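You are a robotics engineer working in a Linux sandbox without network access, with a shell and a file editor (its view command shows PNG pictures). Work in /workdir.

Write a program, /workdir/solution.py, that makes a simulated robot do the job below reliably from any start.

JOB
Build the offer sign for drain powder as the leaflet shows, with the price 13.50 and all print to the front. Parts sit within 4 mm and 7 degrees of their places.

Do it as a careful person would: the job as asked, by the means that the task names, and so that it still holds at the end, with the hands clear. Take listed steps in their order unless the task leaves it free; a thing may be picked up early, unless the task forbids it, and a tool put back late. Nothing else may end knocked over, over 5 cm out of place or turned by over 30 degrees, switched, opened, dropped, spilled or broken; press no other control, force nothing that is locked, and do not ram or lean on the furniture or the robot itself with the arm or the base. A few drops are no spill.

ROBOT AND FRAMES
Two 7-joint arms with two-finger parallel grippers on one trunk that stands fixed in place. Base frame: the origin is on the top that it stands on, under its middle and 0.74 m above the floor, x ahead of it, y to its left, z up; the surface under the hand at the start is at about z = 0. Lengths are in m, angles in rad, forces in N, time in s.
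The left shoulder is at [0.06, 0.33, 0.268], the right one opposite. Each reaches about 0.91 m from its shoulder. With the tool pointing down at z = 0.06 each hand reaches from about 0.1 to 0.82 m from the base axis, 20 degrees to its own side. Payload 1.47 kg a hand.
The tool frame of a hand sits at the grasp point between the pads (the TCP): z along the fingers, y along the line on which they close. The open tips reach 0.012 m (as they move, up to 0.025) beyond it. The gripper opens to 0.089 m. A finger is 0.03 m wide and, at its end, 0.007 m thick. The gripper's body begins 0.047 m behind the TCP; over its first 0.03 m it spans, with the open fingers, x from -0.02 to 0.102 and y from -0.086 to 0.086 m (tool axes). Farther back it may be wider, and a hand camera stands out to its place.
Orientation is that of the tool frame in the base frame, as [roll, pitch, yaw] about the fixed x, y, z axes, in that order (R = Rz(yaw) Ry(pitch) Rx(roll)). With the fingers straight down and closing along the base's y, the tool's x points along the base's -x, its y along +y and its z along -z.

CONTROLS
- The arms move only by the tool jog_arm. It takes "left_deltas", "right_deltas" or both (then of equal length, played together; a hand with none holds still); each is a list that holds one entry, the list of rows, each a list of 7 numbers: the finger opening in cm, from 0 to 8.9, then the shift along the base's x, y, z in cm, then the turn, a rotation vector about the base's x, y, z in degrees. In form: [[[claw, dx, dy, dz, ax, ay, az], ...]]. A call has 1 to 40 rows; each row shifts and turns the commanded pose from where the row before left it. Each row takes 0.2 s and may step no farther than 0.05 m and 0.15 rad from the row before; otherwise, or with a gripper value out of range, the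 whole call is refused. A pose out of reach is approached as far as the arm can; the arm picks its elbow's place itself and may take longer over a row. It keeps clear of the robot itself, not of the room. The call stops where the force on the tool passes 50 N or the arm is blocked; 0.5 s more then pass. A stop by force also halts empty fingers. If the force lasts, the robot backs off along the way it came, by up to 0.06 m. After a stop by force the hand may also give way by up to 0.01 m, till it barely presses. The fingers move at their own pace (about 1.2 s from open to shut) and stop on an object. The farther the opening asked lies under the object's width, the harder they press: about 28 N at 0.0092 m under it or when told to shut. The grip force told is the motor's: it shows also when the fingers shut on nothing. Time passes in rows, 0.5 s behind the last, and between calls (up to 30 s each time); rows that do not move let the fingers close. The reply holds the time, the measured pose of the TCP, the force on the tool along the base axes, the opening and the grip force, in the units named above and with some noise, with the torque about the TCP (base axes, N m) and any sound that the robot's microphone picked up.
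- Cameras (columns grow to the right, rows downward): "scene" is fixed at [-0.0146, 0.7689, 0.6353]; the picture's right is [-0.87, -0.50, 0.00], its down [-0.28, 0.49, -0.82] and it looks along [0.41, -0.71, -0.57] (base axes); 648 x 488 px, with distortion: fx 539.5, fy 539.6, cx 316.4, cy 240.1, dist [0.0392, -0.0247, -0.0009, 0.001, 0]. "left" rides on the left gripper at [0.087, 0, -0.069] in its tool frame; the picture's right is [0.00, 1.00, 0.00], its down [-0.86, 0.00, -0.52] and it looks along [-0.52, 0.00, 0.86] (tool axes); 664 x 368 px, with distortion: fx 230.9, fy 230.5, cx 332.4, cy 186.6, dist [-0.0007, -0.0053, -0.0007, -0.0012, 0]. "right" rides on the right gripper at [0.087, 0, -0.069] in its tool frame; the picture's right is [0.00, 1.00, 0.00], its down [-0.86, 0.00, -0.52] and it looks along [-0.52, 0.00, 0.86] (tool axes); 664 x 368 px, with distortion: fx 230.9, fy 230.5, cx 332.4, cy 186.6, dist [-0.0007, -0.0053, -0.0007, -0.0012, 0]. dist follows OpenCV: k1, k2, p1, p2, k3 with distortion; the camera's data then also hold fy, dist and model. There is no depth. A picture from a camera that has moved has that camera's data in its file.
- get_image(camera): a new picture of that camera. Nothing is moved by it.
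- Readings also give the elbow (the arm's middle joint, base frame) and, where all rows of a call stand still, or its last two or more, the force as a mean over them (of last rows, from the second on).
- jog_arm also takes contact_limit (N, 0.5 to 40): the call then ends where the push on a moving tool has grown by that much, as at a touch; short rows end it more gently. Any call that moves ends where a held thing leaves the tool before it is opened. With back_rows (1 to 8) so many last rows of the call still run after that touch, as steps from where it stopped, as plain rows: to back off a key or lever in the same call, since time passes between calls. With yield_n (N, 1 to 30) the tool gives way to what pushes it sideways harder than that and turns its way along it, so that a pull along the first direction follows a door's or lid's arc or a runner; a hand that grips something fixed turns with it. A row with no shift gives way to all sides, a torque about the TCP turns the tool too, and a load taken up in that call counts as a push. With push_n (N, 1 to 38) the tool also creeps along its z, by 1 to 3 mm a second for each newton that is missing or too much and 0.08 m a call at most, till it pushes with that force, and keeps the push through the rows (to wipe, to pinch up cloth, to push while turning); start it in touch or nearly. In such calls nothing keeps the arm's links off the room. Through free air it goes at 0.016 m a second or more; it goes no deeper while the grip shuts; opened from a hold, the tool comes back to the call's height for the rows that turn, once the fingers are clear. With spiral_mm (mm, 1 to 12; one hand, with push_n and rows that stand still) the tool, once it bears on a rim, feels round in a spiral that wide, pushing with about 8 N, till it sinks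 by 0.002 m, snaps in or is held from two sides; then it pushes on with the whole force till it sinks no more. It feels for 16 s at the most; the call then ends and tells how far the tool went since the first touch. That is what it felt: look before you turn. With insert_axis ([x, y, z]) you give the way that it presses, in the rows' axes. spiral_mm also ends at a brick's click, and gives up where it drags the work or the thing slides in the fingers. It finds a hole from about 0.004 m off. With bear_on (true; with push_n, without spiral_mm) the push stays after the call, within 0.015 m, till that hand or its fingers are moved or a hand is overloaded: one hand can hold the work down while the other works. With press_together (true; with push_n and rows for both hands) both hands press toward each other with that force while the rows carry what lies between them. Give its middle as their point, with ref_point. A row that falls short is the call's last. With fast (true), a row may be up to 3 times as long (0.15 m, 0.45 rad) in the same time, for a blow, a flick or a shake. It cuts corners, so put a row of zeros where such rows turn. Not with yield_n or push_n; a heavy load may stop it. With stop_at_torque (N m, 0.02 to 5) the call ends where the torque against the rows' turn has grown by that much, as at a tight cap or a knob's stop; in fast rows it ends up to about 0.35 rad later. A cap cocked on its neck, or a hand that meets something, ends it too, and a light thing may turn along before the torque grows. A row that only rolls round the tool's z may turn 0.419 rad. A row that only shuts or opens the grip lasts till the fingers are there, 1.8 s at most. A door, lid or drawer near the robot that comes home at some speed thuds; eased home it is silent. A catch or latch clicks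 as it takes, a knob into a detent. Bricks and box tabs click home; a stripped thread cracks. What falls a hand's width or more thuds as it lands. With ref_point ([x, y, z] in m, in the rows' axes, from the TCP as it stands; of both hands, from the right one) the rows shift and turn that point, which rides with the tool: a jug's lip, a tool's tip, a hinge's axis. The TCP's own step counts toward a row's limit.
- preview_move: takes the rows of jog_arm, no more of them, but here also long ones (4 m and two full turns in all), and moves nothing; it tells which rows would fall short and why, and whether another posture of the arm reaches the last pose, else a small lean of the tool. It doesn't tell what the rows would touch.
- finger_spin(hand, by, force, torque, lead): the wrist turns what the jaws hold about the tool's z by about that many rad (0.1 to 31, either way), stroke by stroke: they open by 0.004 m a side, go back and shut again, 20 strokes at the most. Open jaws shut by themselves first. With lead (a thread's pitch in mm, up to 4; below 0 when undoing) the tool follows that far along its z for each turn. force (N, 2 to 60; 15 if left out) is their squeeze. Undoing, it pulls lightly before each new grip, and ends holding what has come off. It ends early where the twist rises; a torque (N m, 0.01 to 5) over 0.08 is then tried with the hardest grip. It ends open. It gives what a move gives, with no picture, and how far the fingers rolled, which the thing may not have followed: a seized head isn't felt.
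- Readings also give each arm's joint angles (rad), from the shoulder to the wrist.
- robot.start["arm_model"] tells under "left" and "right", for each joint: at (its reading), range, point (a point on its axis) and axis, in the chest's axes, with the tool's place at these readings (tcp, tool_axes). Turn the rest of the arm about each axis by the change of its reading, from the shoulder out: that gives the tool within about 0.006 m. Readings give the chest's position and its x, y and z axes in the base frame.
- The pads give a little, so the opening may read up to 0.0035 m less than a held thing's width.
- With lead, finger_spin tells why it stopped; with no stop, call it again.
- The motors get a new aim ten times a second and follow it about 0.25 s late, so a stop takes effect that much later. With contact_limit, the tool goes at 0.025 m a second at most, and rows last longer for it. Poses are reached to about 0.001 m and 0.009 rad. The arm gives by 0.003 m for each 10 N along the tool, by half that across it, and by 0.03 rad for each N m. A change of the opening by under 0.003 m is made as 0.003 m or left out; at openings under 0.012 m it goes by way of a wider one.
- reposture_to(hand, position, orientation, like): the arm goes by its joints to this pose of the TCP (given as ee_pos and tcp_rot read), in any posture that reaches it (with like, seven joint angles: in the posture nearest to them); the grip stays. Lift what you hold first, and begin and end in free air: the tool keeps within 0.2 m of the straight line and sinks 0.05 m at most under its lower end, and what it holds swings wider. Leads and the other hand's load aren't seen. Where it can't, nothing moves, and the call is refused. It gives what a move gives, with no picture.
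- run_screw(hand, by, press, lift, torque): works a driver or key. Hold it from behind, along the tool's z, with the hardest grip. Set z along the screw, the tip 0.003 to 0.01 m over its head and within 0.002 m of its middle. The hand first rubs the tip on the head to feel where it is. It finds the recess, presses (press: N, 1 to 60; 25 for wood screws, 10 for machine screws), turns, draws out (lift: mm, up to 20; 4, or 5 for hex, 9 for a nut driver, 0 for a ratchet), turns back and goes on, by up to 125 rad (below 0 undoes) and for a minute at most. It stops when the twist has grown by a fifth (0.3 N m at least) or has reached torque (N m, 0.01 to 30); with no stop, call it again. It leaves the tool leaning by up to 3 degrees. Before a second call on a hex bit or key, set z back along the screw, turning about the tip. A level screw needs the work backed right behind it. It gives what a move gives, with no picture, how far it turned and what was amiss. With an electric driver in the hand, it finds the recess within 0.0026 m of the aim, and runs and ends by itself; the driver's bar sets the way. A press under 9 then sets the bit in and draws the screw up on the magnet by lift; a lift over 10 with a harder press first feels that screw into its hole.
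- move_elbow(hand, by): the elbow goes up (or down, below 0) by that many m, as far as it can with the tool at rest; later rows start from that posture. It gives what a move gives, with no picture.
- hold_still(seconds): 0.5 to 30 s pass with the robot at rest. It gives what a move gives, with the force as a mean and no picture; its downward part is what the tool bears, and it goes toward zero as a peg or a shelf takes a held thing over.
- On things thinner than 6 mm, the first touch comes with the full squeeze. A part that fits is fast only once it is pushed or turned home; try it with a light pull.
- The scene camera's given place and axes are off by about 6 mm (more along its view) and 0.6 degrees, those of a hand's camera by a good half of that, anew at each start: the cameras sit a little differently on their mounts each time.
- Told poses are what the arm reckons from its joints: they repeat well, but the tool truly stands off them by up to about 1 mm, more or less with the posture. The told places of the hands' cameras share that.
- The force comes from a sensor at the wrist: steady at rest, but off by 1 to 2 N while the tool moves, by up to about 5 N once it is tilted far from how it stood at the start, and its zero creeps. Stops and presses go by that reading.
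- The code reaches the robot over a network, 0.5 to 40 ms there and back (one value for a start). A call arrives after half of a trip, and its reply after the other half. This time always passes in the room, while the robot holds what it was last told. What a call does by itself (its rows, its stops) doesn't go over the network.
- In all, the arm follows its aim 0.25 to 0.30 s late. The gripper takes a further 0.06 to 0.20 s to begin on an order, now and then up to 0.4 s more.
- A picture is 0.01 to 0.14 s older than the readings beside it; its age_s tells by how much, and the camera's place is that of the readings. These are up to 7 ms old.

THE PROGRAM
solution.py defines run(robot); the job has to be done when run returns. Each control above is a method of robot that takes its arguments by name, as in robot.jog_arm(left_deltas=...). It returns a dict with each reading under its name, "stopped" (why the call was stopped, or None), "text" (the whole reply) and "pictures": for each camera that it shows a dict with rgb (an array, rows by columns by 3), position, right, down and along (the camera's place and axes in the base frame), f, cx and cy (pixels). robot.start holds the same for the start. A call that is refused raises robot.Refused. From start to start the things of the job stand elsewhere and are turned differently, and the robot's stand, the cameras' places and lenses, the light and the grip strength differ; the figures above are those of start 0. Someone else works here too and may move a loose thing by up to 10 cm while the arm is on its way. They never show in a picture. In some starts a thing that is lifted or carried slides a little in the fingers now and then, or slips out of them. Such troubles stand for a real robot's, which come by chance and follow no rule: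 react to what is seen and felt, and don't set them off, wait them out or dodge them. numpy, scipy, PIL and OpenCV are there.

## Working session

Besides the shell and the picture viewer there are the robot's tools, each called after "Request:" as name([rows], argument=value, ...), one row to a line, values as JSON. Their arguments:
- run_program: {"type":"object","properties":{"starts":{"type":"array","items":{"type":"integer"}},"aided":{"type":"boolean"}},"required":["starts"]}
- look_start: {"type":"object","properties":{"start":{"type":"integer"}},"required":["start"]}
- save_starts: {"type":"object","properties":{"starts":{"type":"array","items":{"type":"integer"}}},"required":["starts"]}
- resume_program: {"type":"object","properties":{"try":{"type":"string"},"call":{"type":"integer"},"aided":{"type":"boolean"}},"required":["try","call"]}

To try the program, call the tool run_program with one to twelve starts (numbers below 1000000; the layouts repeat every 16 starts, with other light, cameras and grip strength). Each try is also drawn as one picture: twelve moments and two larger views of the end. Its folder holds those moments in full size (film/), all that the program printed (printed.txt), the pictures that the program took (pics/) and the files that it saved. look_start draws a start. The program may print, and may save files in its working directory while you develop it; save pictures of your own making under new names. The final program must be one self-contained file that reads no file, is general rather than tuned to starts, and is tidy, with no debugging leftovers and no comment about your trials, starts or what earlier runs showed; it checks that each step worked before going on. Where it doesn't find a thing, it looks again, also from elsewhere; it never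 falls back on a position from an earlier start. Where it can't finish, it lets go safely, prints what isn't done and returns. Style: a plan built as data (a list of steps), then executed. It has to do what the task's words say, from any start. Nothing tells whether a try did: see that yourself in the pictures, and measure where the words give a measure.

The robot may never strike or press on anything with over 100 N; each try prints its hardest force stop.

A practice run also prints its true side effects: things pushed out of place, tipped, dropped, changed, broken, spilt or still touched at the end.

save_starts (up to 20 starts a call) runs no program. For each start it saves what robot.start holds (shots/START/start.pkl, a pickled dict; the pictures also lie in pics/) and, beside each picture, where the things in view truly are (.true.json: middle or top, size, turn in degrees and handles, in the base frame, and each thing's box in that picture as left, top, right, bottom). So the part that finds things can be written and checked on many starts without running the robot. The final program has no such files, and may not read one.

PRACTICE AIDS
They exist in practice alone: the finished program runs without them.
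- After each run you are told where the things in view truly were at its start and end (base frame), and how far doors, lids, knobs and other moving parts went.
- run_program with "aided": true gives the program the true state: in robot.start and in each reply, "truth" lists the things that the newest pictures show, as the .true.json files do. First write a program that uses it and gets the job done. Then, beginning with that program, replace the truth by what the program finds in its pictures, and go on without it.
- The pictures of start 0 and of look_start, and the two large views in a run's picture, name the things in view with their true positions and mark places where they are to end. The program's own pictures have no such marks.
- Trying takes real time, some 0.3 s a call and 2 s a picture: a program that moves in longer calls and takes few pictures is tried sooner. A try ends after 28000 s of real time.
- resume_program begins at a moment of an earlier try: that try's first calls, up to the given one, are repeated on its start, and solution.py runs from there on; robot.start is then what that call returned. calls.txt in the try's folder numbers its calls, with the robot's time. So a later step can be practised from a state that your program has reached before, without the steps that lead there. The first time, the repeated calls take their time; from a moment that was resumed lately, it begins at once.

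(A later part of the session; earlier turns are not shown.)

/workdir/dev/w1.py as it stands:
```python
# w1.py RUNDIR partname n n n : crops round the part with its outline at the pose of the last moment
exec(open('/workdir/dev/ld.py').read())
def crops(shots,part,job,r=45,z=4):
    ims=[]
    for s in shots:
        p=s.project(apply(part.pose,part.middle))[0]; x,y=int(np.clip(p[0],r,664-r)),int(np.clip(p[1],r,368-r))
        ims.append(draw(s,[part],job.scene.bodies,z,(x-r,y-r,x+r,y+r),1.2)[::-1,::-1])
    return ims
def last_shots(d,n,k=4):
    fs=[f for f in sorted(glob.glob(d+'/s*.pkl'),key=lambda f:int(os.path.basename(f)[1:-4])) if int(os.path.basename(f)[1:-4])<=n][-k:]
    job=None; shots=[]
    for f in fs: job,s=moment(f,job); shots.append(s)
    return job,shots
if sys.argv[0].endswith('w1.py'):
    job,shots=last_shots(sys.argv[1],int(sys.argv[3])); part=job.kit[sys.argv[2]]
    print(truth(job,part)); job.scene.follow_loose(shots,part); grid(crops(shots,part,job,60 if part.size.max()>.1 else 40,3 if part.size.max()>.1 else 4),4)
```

```bash
cd /workdir; ls; ls dev; ls runs | tail -20; df -h . | tail -1; cat /tmp/a.py 2>/dev/null
```

```text
a.png
b.png
data
dev
m0.png
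m1.png
pics
runs
shots
solution.py
start0
tab.py
build.sh
debug.py
ed.py
errs.py
f0.py
f1.py
f1.sh
f2.py
f3.py
f4.py
f5.py
f5.sh
f6.py
fin.py
g1.py
g2.py
g3.py
g4.py
g5.py
g6.py
g7.py
h1.py
h2.py
h3.py
h4.py
h5.py
heads.txt
hv.py
hv2.py
hv3.py
hv4.py
hv5.py
hv6.py
k1.py
k2.py
k3.py
k4.py
k5.py
kin0.py
l1.py
l2.py
l3.py
ld.py
lib0.py
m_base.npy
m_lbase.npy
mont.py
off.py
old1
old2
old3
old4
old5
one.sh
p1_model.py
p2_arm.py
p3_vision.py
p3b_fallen.py
p3c_scene.py
p4_job.py
probe2.py
r1.py
r2.py
rec.sh
resume.py
slides.py
sum.sh
t1.py
t2.py
t3.py
t4.py
t5.py
v1.py
v2.py
v3.py
v4.py
v5.py
vis0.py
w1.py
x_drop.py
x_grip.py
x_hand.py
x_inject.py
038_start10
039_start4
040_start12
041_start6
042_start60
042_start61
042_start62
042_start63
042_start64
042_start65
042_start66
042_start67
042_start69
042_start70
043_start61
043_start62
043_start63
043_start66
043_start69
043_start70
/dev/vda        252G  3.9G   78G   5% /
exec(open('/workdir/dev/w1.py').read())
import time
job,shots=last_shots('runs/043_start66',172,2); part=job.kit['head']
t0=time.time(); print(job.scene.search(shots,part),job.scene.rating(shots,part),versus(job,part),np.degrees(heading(part.pose)),time.time()-t0)
for n in (189,192):
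    job,shots=last_shots('runs/043_start66',n,1); part=job.kit['head']; h=np.degrees(heading(part.pose))
    print(job.scene.follow(shots[0],part),least_match(shots[0],[part],job.scene.bodies),versus(job,part),h,np.degrees(heading(part.pose)),bridge_contrast(shots,part,job.scene.bodies))
for d,n,name in [('62',520,'figure 3'),('62',595,'figure 3'),('70',729,'figure 3'),('70',877,'figure 3'),('70',950,'figure 3'),('61',443,'figure 1'),('63',594,'figure 1'),('63',911,'figure 1'),('70',699,'figure 3')]:
    job,shots=last_shots('runs/043_start'+d,n); part=job.kit[name]; t0=time.time()
    r=job.scene.follow_loose(shots,part); job.scene.read_print(shots,part)
    c,arm,hold=job.choose_hold(part,turning_holds(part),[part.pose],(),RUN_UP)
    print(d,n,r,part.pose[2,:3],(apply(part.pose,part.middle)-truth(job,part)['centre'])*1000,arm and (arm.side,round(span_of(part,hold)*1000),round(np.degrees(np.arccos(min(1,-(part.pose@hold)[2,2])))),best_rest(part,hold)[0]),round(time.time()-t0))
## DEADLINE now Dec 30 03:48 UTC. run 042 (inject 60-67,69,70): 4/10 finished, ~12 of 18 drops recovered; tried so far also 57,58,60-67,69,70
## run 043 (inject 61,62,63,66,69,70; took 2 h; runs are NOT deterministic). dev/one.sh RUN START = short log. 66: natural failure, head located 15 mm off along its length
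```

```bash
cd /workdir; cat dev/p1_model.py dev/p2_arm.py
```

```text
"""Builds the offer sign for drain powder, priced 13.50, in the order of the leaflet.

Things are found with the hand cameras by fitting box models to colours and edges. A thing's
frame has its origin under its middle, x to the right as its print is read, y to its back and
z up. Poses are 4 x 4 matrices, lengths are in m and angles in rad unless a name says degrees.
"""
import itertools
from contextlib import suppress
from typing import NamedTuple

import cv2
import numpy as np
from scipy.optimize import linear_sum_assignment
from scipy.spatial.transform import Rotation


class Trouble(Exception):
    """A step did not work out."""


class NoWay(Trouble):
    """An arm does not reach a pose."""


class Lost(Trouble):
    """A fallen part cannot be recovered."""


# ---------------------------------------------------------------- geometry

def frame(position=(0, 0, 0), turn=(0, 0, 0)):
    pose = np.eye(4)
    pose[:3, :3] = cv2.Rodrigues(np.array(turn, float))[0]
    pose[:3, 3] = position
    return pose


def apply(pose, points):
    return np.asarray(points) @ pose[:3, :3].T + pose[:3, 3]


def inverse(pose):
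    return np.linalg.inv(pose)


def raised(pose, height):
    return frame((0, 0, height)) @ pose


def at_height(pose, height):
    return raised(pose, height - pose[2, 3])


def heading(pose):
    return np.arctan2(pose[1, 0], pose[0, 0])


def levelled(pose):
    """The pose set upright on the table."""
    return frame((*pose[:2, 3], 0), (0, 0, heading(pose)))


def turn_between(start, goal):
    """The rotation vector, in base axes, that takes one pose's axes to the other's."""
    return Rotation.from_matrix(goal[:3, :3] @ start[:3, :3].T).as_rotvec()


def twist(pose):
    """A pose as six numbers: its shift and its rotation vector."""
    return np.r_[pose[:3, 3], turn_between(np.eye(4), pose)]


DOWN = np.diag([-1.0, 1.0, -1.0, 1.0])
HALF_TURN = frame(turn=(0, 0, np.pi))


def hand_down(x, y, z, yaw):
    """Fingers down, with the hand's camera looking along the heading yaw."""
    return frame((x, y, z), (0, 0, yaw)) @ DOWN


class Box(NamedTuple):
    x: float
    y: float
    width: float
    depth: float
    bottom: float
    top: float
    colour: str = "dark"

    def block(self, pose):
        """The box in the room, as the pose of its middle and its half sizes."""
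        middle = frame((self.x, self.y, (self.bottom + self.top) / 2))
        return pose @ middle, np.array([self.width, self.depth, self.top - self.bottom]) / 2


def beam(start, end, half_width):
    """A square block from one point to another."""
    start, end = np.asarray(start, float), np.asarray(end, float)
    along = end - start
    turn = Rotation.align_vectors([along], [[0, 0, 1]])[0].as_rotvec()
    half = np.array([half_width, half_width, np.linalg.norm(along) / 2])
    return frame((start + end) / 2, turn), half


def edge_points(blocks, spacing=0.008):
    """Points along all edges of blocks."""
    points = []
    for pose, half in blocks:
        for axis in range(3):
            along = np.linspace(-1, 1, int(2 * half[axis] / spacing) + 2)
            sides = np.repeat([(-1.0, -1.0), (-1, 1), (1, -1), (1, 1)], len(along), axis=0)
            points.append(apply(pose, np.insert(sides, axis, np.tile(along, 4), axis=1) * half))
    return np.vstack(points)


def in_blocks(points, blocks):
    """Points in the axes of every block, and the blocks' half sizes, by axis, block and point."""
    poses, halves = (np.array(each, np.float32) for each in zip(*blocks))
    turns = poses[:, :3, :3].transpose(2, 0, 1)
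    local = turns @ np.float32(points).T - (turns * poses[:, :3, 3]).sum(axis=2, keepdims=True)
    return local, halves.T[..., None]


def distances(points, blocks):
    """How far each point is from the nearest block; below 0 inside one."""
    local, halves = in_blocks(points, blocks)
    outside = np.abs(local) - halves
    return (np.linalg.norm(np.maximum(outside, 0), axis=0) + np.minimum(outside.max(axis=0), 0)).min(axis=0)


def gap_between(blocks, others, spacing=0.008):
    return min(distances(edge_points(blocks, spacing), others).min(),
               distances(edge_points(others, spacing), blocks).min())


def hidden(eye, points, blocks):
    """Which points have a block between them and the eye."""
    local, halves = in_blocks(np.vstack([eye, points]), blocks)
    start, ray = local[..., :1], local[..., 1:] - local[..., :1]
    ray[ray == 0] = 1e-9
    low, high = (1e-4 - halves - start) / ray, (halves - 1e-4 - start) / ray
    enter, leave = np.minimum(low, high).max(axis=0), np.maximum(low, high).min(axis=0)
    return ((enter < leave) & (leave > 0) & (enter < 1)).any(axis=0)


# ---------------------------------------------------------------- the kit

class Body:
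    """A rigid thing of boxes, with slots in their tops. It may ride on a parent."""

    def __init__(self, name, boxes, slots=(), parent=None, place=None):
        self.name, self.boxes, self.slots = name, boxes, slots
        self.parent, self.place = parent, place
        self.edges = self._edges()

    def _edges(self):
        """Rows of: start, end and the normals of the two faces that meet there."""
        rows = []
        axes = np.eye(3)
        for box in [*self.boxes, *self.slots]:
            pose, half = box.block(np.eye(4))
            for along, (a, b) in enumerate([(1, 2), (0, 2), (0, 1)]):
                for side_a, side_b in itertools.product((-1, 1), repeat=2):
                    normals = [side_a * axes[a], side_b * axes[b]]
                    middle = pose[:3, 3] + (normals[0] + normals[1]) * half
                    if box in self.slots:
                        if along == 2 or side_b < 0:
                            continue
                        normals = [axes[2], axes[2]]
                    reach = axes[along] * half
                    rows.append([middle - reach, middle + reach, *normals])
        return np.array(rows)

    @property
    def located(self):
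        return self.place is not None and (not isinstance(self.parent, Body) or self.parent.located)

    @property
    def pose(self):
        return self.place if self.parent is None else self.parent.pose @ self.place

    @property
    def root(self):
        return self.parent.root if isinstance(self.parent, Body) else self

    @property
    def size(self):
        return np.array([self.boxes[0].width, self.boxes[0].depth, self.boxes[0].top])

    @property
    def thick(self):
        return self.size[1] > 0.02

    @property
    def middle(self):
        return self.size * (0, 0, 0.5)

    def about_middle(self, turn):
        """A turn round the middle, in the body's own frame."""
        return frame(self.middle, turn) @ frame(-self.middle)

    def put(self, pose, parent=None):
        self.parent = parent
        self.place = pose if parent is None else inverse(parent.pose) @ pose

    def rides_on(self, other):
        return self is other or (isinstance(self.parent, Body) and self.parent.rides_on(other))

    def blocks(self, pose=None):
        pose = self.pose if pose is None else pose
        return [box.block(pose) for box in self.boxes]


def slab(width, depth, height, colour="dark"):
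    return [Box(0, 0, width, depth, 0, height, colour)]


TILE_SLOTS = (-0.0627, -0.024, 0.024, 0.0627)
TILE_ROW, CARD_ROW = -0.0093, 0.0098
RACK = [(x * 0.054, -0.035) for x in (-1.5, -0.5, 0.5, 1.5)] + [(x * 0.054, 0.035) for x in (-1, 0, 1)]
SHEET, SHEET_LEAN = Box(0, 0, 0.42, 0.004, 0, 0.297), frame(turn=(np.radians(-28), 0, 0))
LEAFLET_TOP = 0.265
TABLE = Box(0.32, 0, 0.76, 1.24, -0.1, 0).block(np.eye(4))


def make_kit():
    """All bodies by name, with the parts in their holders and nothing located yet."""
    base = Body("base",
                [Box(0, 0, 0.1587, 0.1088, 0.005, 0.0125), Box(0, 0.012, 0.032, 0.024, 0.0145, 0.042, "red"),
                 Box(0, -0.04, 0.11, 0.012, 0.0145, 0.0245, "red")],
                [Box(0, 0.012, 0.0206, 0.0127, 0.014, 0.042), Box(0, -0.04, 0.1005, 0.0036, 0.014, 0.0245)])
    head = Body("head", slab(0.172, 0.034, 0.04, "red"),
                [Box(0, CARD_ROW, 0.1604, 0.0036, 0.024, 0.04)]
                + [Box(x, TILE_ROW, 0.0345, 0.0055, 0.026, 0.04) for x in TILE_SLOTS])
    cards = Body("card holder", slab(0.245, 0.1, 0.022))
    figures = Body("figure holder", slab(0.215, 0.1, 0.018))
    stand = Body("post holder", slab(0.06, 0.06, 0.03))
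    parts = [Body("post", slab(0.02, 0.012, 0.12, "metal"), (), stand, frame((0, 0, 0.006))),
             Body("offer card", slab(0.16, 0.003, 0.125, "yellow"), (), cards, frame((0.03, 0.035, 0.004)))]
    parts += [Body(f"product card {k}", slab(0.1, 0.003, 0.052, "printed"), (), cards, frame((x, -0.035, 0.01)))
              for k, x in enumerate((-0.06, 0.06))]
    parts += [Body(f"tile {k}", slab(0.034, 0.005, 0.066, "white"), (), figures, frame((x, y, 0.005)))
              for k, (x, y) in enumerate(RACK)]
    return {body.name: body for body in [base, head, cards, figures, stand, *parts]}


# ---------------------------------------------------------------- the arms

OPEN, PAD_MIDDLE = 0.089, 0.006
TRUNK = [Box(-0.018, 0, 0.186, 0.06, 0.075, 0.115).block(np.eye(4)),
         Box(0, 0, 0.086, 0.086, 0, 0.075).block(np.eye(4)),
         beam((0.005, 0, 0.11), (-0.14, 0, 0.63), 0.018)]
TRUNK_POINTS = edge_points(TRUNK, 0.03)
COLUMN_ROOM = 0.07
SWING_RADIUS = 0.38
SWIVELS = np.array([0, 0.4, -0.4, 0.8, -0.8])


def finger_reach(opening):
    """How far the tips lie beyond the TCP."""
    return 0.025 - 0.013 * (opening / OPEN) ** 2.5


def hand_blocks(pose, opening):
    """Gripper body, camera and fingers."""
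    boxes = [Box(-0.01, 0, 0.1, 0.11, -0.16, -0.075), Box(0.072, 0, 0.064, 0.04, -0.11, -0.047)]
    tip, side = finger_reach(opening), opening / 2
    for offset, thickness, start, end in [(0.0055, 0.011, tip - 0.06, tip), (0.0175, 0.025, -0.08, tip - 0.041),
                                          (0.025, 0.034, -0.08, tip - 0.062)]:
        boxes += [Box(0, sign * (side + offset), 0.032, thickness, start, end) for sign in (-1, 1)]
    return [box.block(pose) for box in boxes]


class Arm:
    """One arm: its readings, its kinematics and its moves."""

    def __init__(self, rig, side):
        self.rig, self.side = rig, side
        model = rig.state["arm_model"][side]
        chest = np.array(rig.state["chest position"])
        self.rest, self.limits = np.array(model["at"]), np.array(model["range"])
        self.limits[5, 0] = 0  # The wrist is never flipped over.
        self.points, self.axes = np.array(model["point"]) + chest, np.array(model["axis"])
        self.axes /= np.linalg.norm(self.axes, axis=1, keepdims=True)
        tool_turn = Rotation.from_matrix(np.transpose(model["tool_axes"])).as_rotvec()
        self.tool = frame(np.array(model["tcp"]) + chest, tool_turn)
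        self.sign = np.sign(self.points[0, 1])
        self.aim = self.pose
        self.claw, self.span = OPEN, 0
        self.mount, self.calibrated = np.eye(4), False
        self.parking = hand_down(-0.42, self.sign * 0.46, 0.38, -self.sign * 0.3)
        self.parked = [self.column(), *self.link_blocks(self.solve(self.parking, self.seeds(self.parking))[0][0])]

    @property
    def other(self):
        return next(arm for arm in self.rig.arms.values() if arm is not self)

    def reading(self, name):
        return np.array(self.rig.state[f"{self.side}_{name}"])

    @property
    def pose(self):
        return frame(self.reading("ee_pos"), Rotation.from_euler("xyz", self.reading("tcp_rot")).as_rotvec())

    @property
    def joints(self):
        return self.reading("joint angles")

    @property
    def width(self):
        return float(self.reading("gripper_width"))

    @property
    def loaded(self):
        """Whether the fingers are as far apart as what they last closed on is thick."""
        return max(self.span - 0.004, 0.001) < self.width < self.span + 0.002

    def chain(self, postures):
        """Tool poses, joint points and joint axes for rows of joint angles."""
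        count = len(postures)
        turns = Rotation.from_rotvec((self.axes * (postures - self.rest)[..., None]).reshape(-1, 3))
        turns = turns.as_matrix().reshape(count, 7, 3, 3)
        carry = np.tile(np.eye(4), (count, 1, 1))
        points, axes = np.zeros((2, count, 7, 3))
        for joint in range(7):
            points[:, joint] = carry[:, :3, :3] @ self.points[joint] + carry[:, :3, 3]
            axes[:, joint] = carry[:, :3, :3] @ self.axes[joint]
            carry[:, :3, :3] = carry[:, :3, :3] @ turns[:, joint]
            carry[:, :3, 3] = points[:, joint] - carry[:, :3, :3] @ self.points[joint]
        return carry @ self.tool, points, axes

    def seeds(self, goal):
        """Rough postures that face a pose, one for each swivel of the elbow."""
        x, y = goal[:2, 3] - self.points[0, :2]
        bearing = np.arctan2(y, x) * np.sign(self.axes[0, 2])
        return np.array([[bearing, -0.3, swivel, 2.2, 0, 1.2, 0] for swivel in SWIVELS])

    def solve(self, goal, seeds):
        """Postures for a pose, each keeping its seed's third joint, and which of them reach it."""
        postures = np.array(seeds, float)
        for _ in range(40):
            tools, points, axes = self.chain(postures)
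            turn = Rotation.from_matrix(goal[:3, :3] @ tools[:, :3, :3].transpose(0, 2, 1)).as_rotvec()
            error = np.hstack([goal[:3, 3] - tools[:, :3, 3], 0.3 * turn])
            slope = np.concatenate([np.cross(axes, tools[:, None, :3, 3] - points), 0.3 * axes], axis=2)
            slope[:, 2] = 0
            damped = slope.transpose(0, 2, 1) @ slope + 2e-4 * np.eye(6)
            step = (slope @ np.linalg.solve(damped, error[..., None]))[..., 0]
            postures += step / np.maximum(1, np.abs(step).max(axis=1, keepdims=True) / 0.5)
            postures[:, :6] = np.clip(postures[:, :6], *self.limits[:6].T)
        postures[:, 6] = (postures[:, 6] + np.pi) % (2 * np.pi) - np.pi
        return postures, np.linalg.norm(error, axis=1) < 0.001

    def column(self):
        shoulder = self.points[0]
        return beam(shoulder * [1, 1, 0], shoulder + [0, 0, 0.06], 0.052)

    def link_blocks(self, posture=None):
        """Upper arm, forearm and wrist."""
        points = self.chain(np.array([self.joints if posture is None else posture]))[1][0]
        return [beam(points[a], points[b], 0.045) for a, b in [(1, 3), (3, 4), (4, 6)]]

    def blocks(self):
        """The whole arm as it stands."""
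        return [self.column(), *self.link_blocks(), *hand_blocks(self.pose, self.width)]

    def strain(self, posture, hand, obstacles):
        """How awkward a posture is: swivelled, near joint limits, or near the robot or things."""
        margin = np.minimum(posture - self.limits[:, 0], self.limits[:, 1] - posture)
        if margin.min() < 0.05:
            return np.inf
        upper, fore, wrist = self.link_blocks(posture)
        columns = np.array([arm.points[0, :2] for arm in (self, self.other)])
        own = min(distances(hand, [upper, *TRUNK, *self.other.parked[1:]]).min(),
                  np.linalg.norm(hand[hand[:, 2] < 0.33, None, :2] - columns, axis=2).min(initial=1) - COLUMN_ROOM,
                  distances(edge_points([wrist], 0.04), [self.column(), *TRUNK]).min(),
                  distances(TRUNK_POINTS, [upper, fore]).min())
        room = distances(obstacles, [upper, fore, wrist]).min()
        if own < 0 or room < 0.02:
            return np.inf
        return (0.5 * abs(posture[2]) + 6 * np.maximum(0.3 - margin, 0).sum()
                + 40 * max(0.04 - own, 0) + 20 * max(0.08 - room, 0))

    def postures_for(self, goals, obstacles=()):
        """The least strained postures for a row of poses near each other, and their worst strain."""
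        seeds = self.seeds(goals[0])
        obstacles = edge_points([*self.other.parked, *obstacles], 0.03)
        strains, path = np.zeros(len(seeds)), []
        for goal in goals:
            postures, reached = self.solve(goal, seeds)
            if path:
                reached &= np.abs(postures - seeds).max(axis=1) < 1.5
            strains[~reached] = np.inf
            hand = edge_points(hand_blocks(goal, 0.058), 0.02)
            for k in np.flatnonzero(np.isfinite(strains)):
                strains[k] = max(strains[k], self.strain(postures[k], hand, obstacles))
            path.append(postures)
            seeds = postures
        best = strains.argmin()
        return [postures[best] for postures in path], strains[best]

    def rows_to(self, goal, step=0.03, turn_step=0.12):
        shift, turn = goal[:3, 3] - self.aim[:3, 3], turn_between(self.aim, goal)
        if np.linalg.norm(turn) < 0.001:
            turn = np.zeros(3)
        count = int(max(np.linalg.norm(shift) / step, np.linalg.norm(turn) / turn_step)) + 1
        return [[self.claw * 100, *(shift * 100 / count), *(np.degrees(turn) / count)]] * count

    def jog(self, rows, **options):
        """Runs rows and keeps track of the commanded pose. Returns why it stopped, if it did."""
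        stopped = None
        for first in range(0, len(rows), 40):
            batch = [[float(value) for value in row] for row in rows[first:first + 40]]
            stopped = self.rig.call("jog_arm", **{f"{self.side}_deltas": [batch]}, **options)["stopped"]
            for row in np.array(batch):
                self.aim[:3, :3] = frame(turn=np.radians(row[4:]))[:3, :3] @ self.aim[:3, :3]
                self.aim[:3, 3] += row[1:4] / 100
            if stopped:
                break
        if stopped or not self.is_at(self.aim, 0.002, 0.015):
            self.aim = self.pose
        return stopped

    def is_at(self, goal, distance, angle):
        return (np.linalg.norm(goal[:3, 3] - self.pose[:3, 3]) < distance
                and np.linalg.norm(turn_between(self.pose, goal)) < angle)

    def can_move(self, goal):
        reply = self.rig.robot.preview_move(**{f"{self.side}_deltas": [self.rows_to(goal)[:40]]})
        return "short" not in reply["text"]

    def move(self, goal, **options):
        """A straight move that has to arrive."""
        for _ in range(2):
            stopped = self.jog(self.rows_to(goal) + [[self.claw * 100] + [0] * 6], **options)
            if stopped:
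                raise Trouble(f"the {self.side} hand was stopped: {stopped}")
            if self.is_at(goal, 0.002, 0.015):
                return
        raise NoWay(f"the {self.side} hand fell short")

    def feel(self, goal, force, step=0.03):
        """A straight move that ends at a touch of this force. Returns whether it touched."""
        return bool(self.jog(self.rows_to(goal, step), contact_limit=force))

    def push_on(self, floor):
        """Pushes down from a touch, past the drag of a tight slot, for as long as that gains any depth."""
        height = np.inf
        while self.aim[2, 3] < height - 0.001:
            height = self.aim[2, 3]
            self.feel(at_height(self.aim, floor), 8, 0.0012)

    def rub(self, draw):
        """Draws the tips, bearing down lightly, till they slip off or what is under them jams. Returns how far."""
        start, force, steps = self.pose, self.reading("wrist_force"), int(np.linalg.norm(draw) / 0.012) + 1
        for step in [0] + [1] * steps:
            self.jog(self.rows_to(frame(step * draw / steps) @ self.aim, 0.004) * (3 - 2 * step), push_n=3, insert_axis=[0, 0, -1])
            if np.linalg.norm((self.reading("wrist_force") - force)[:2]) > 3.5 or (start - self.pose)[2, 3] > 0.003:
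                break
        return (self.pose - start)[:3, 3] * (1, 1, 0)

    def set_claw(self, opening):
        self.claw = opening
        self.jog([[opening * 100] + [0] * 6])

    def swing(self, goal, posture, splits=2):
        """A move by the joints through free air. If it is refused, it is tried straight or in two halves."""
        try:
            reply = self.rig.call("reposture_to", hand=self.side, position=goal[:3, 3].tolist(),
                                  orientation=Rotation.from_matrix(goal[:3, :3]).as_euler("xyz").tolist(),
                                  like=posture.tolist())
        except self.rig.robot.Refused as refusal:
            if self.is_at(goal, 0.3, 0.8) and self.can_move(goal):
                return self.move(goal)
            if not splits:
                raise NoWay(f"the {self.side} arm finds no way: {refusal}") from None
            halfway = (self.joints[None] + posture) / 2
            pose = self.chain(halfway)[0][0]
            pose[2, 3] = max(pose[2, 3], (self.pose[2, 3] + goal[2, 3]) / 2)
            self.swing(pose, self.solve(pose, halfway)[0][0], splits - 1)
            return self.swing(goal, posture, splits - 1)
        self.aim = goal.copy() if self.is_at(goal, 0.003, 0.02) else self.pose
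        if reply["stopped"]:
            raise Trouble(f"the {self.side} arm was stopped: {reply['stopped']}")
        if not self.is_at(goal, 0.025, 0.15):
            raise NoWay(f"the {self.side} arm did not arrive")

    def rise(self, height):
        """Goes straight up; where the arm can't, it does the rest by its joints."""
        goal = raised(self.aim, height - self.aim[2, 3])
        if height - self.aim[2, 3] > 0.003:
            stopped = self.jog(self.rows_to(goal))
            if stopped:
                raise Trouble(f"the {self.side} hand was stopped: {stopped}")
            if self.pose[2, 3] < height - 0.03:
                self.swing(goal, self.joints)

    def route(self, goal, height):
        """Pairs of pose and posture that lead across at a height, near the shoulder, and down to a goal."""
        goals = [goal] if goal[2, 3] > height - 0.003 else [goal, at_height(goal, height)]
        postures, strain = self.postures_for(goals)
        if not np.isfinite(strain):
            raise NoWay(f"the {self.side} arm does not reach there")
        route, change = [], postures[-1] - self.joints
        stages = int(abs(change[0] + change[2]) / 0.9) + 1
        for stage in range(1, stages):
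            posture = self.joints + change * stage / stages
            pose, shoulder = self.chain(posture[None])[0][0], self.points[0, :2]
            pose[:2, 3] = shoulder + SWING_RADIUS * (pose[:2, 3] - shoulder) / np.linalg.norm(pose[:2, 3] - shoulder)
            pose[2, 3] = max(pose[2, 3], height + 0.05)
            route.append((pose, self.solve(pose, [posture])[0][0]))
        return route + list(zip(goals[::-1], postures[::-1]))

    def sweep(self, route):
        """Poses that the tool passes on a route."""
        postures = [self.joints, *(posture for _, posture in route)]
        return self.chain(np.vstack([np.linspace(a, b, 12) for a, b in zip(postures, postures[1:])]))[0]


class Rig:
    """The robot with its newest readings."""

    def __init__(self, robot):
        self.robot, self.state = robot, dict(robot.start)
        self.arms = {side: Arm(self, side) for side in ("right", "left")}

    def call(self, control, **arguments):
        reply = getattr(self.robot, control)(**arguments)
        self.state.update(reply)
        return reply
```

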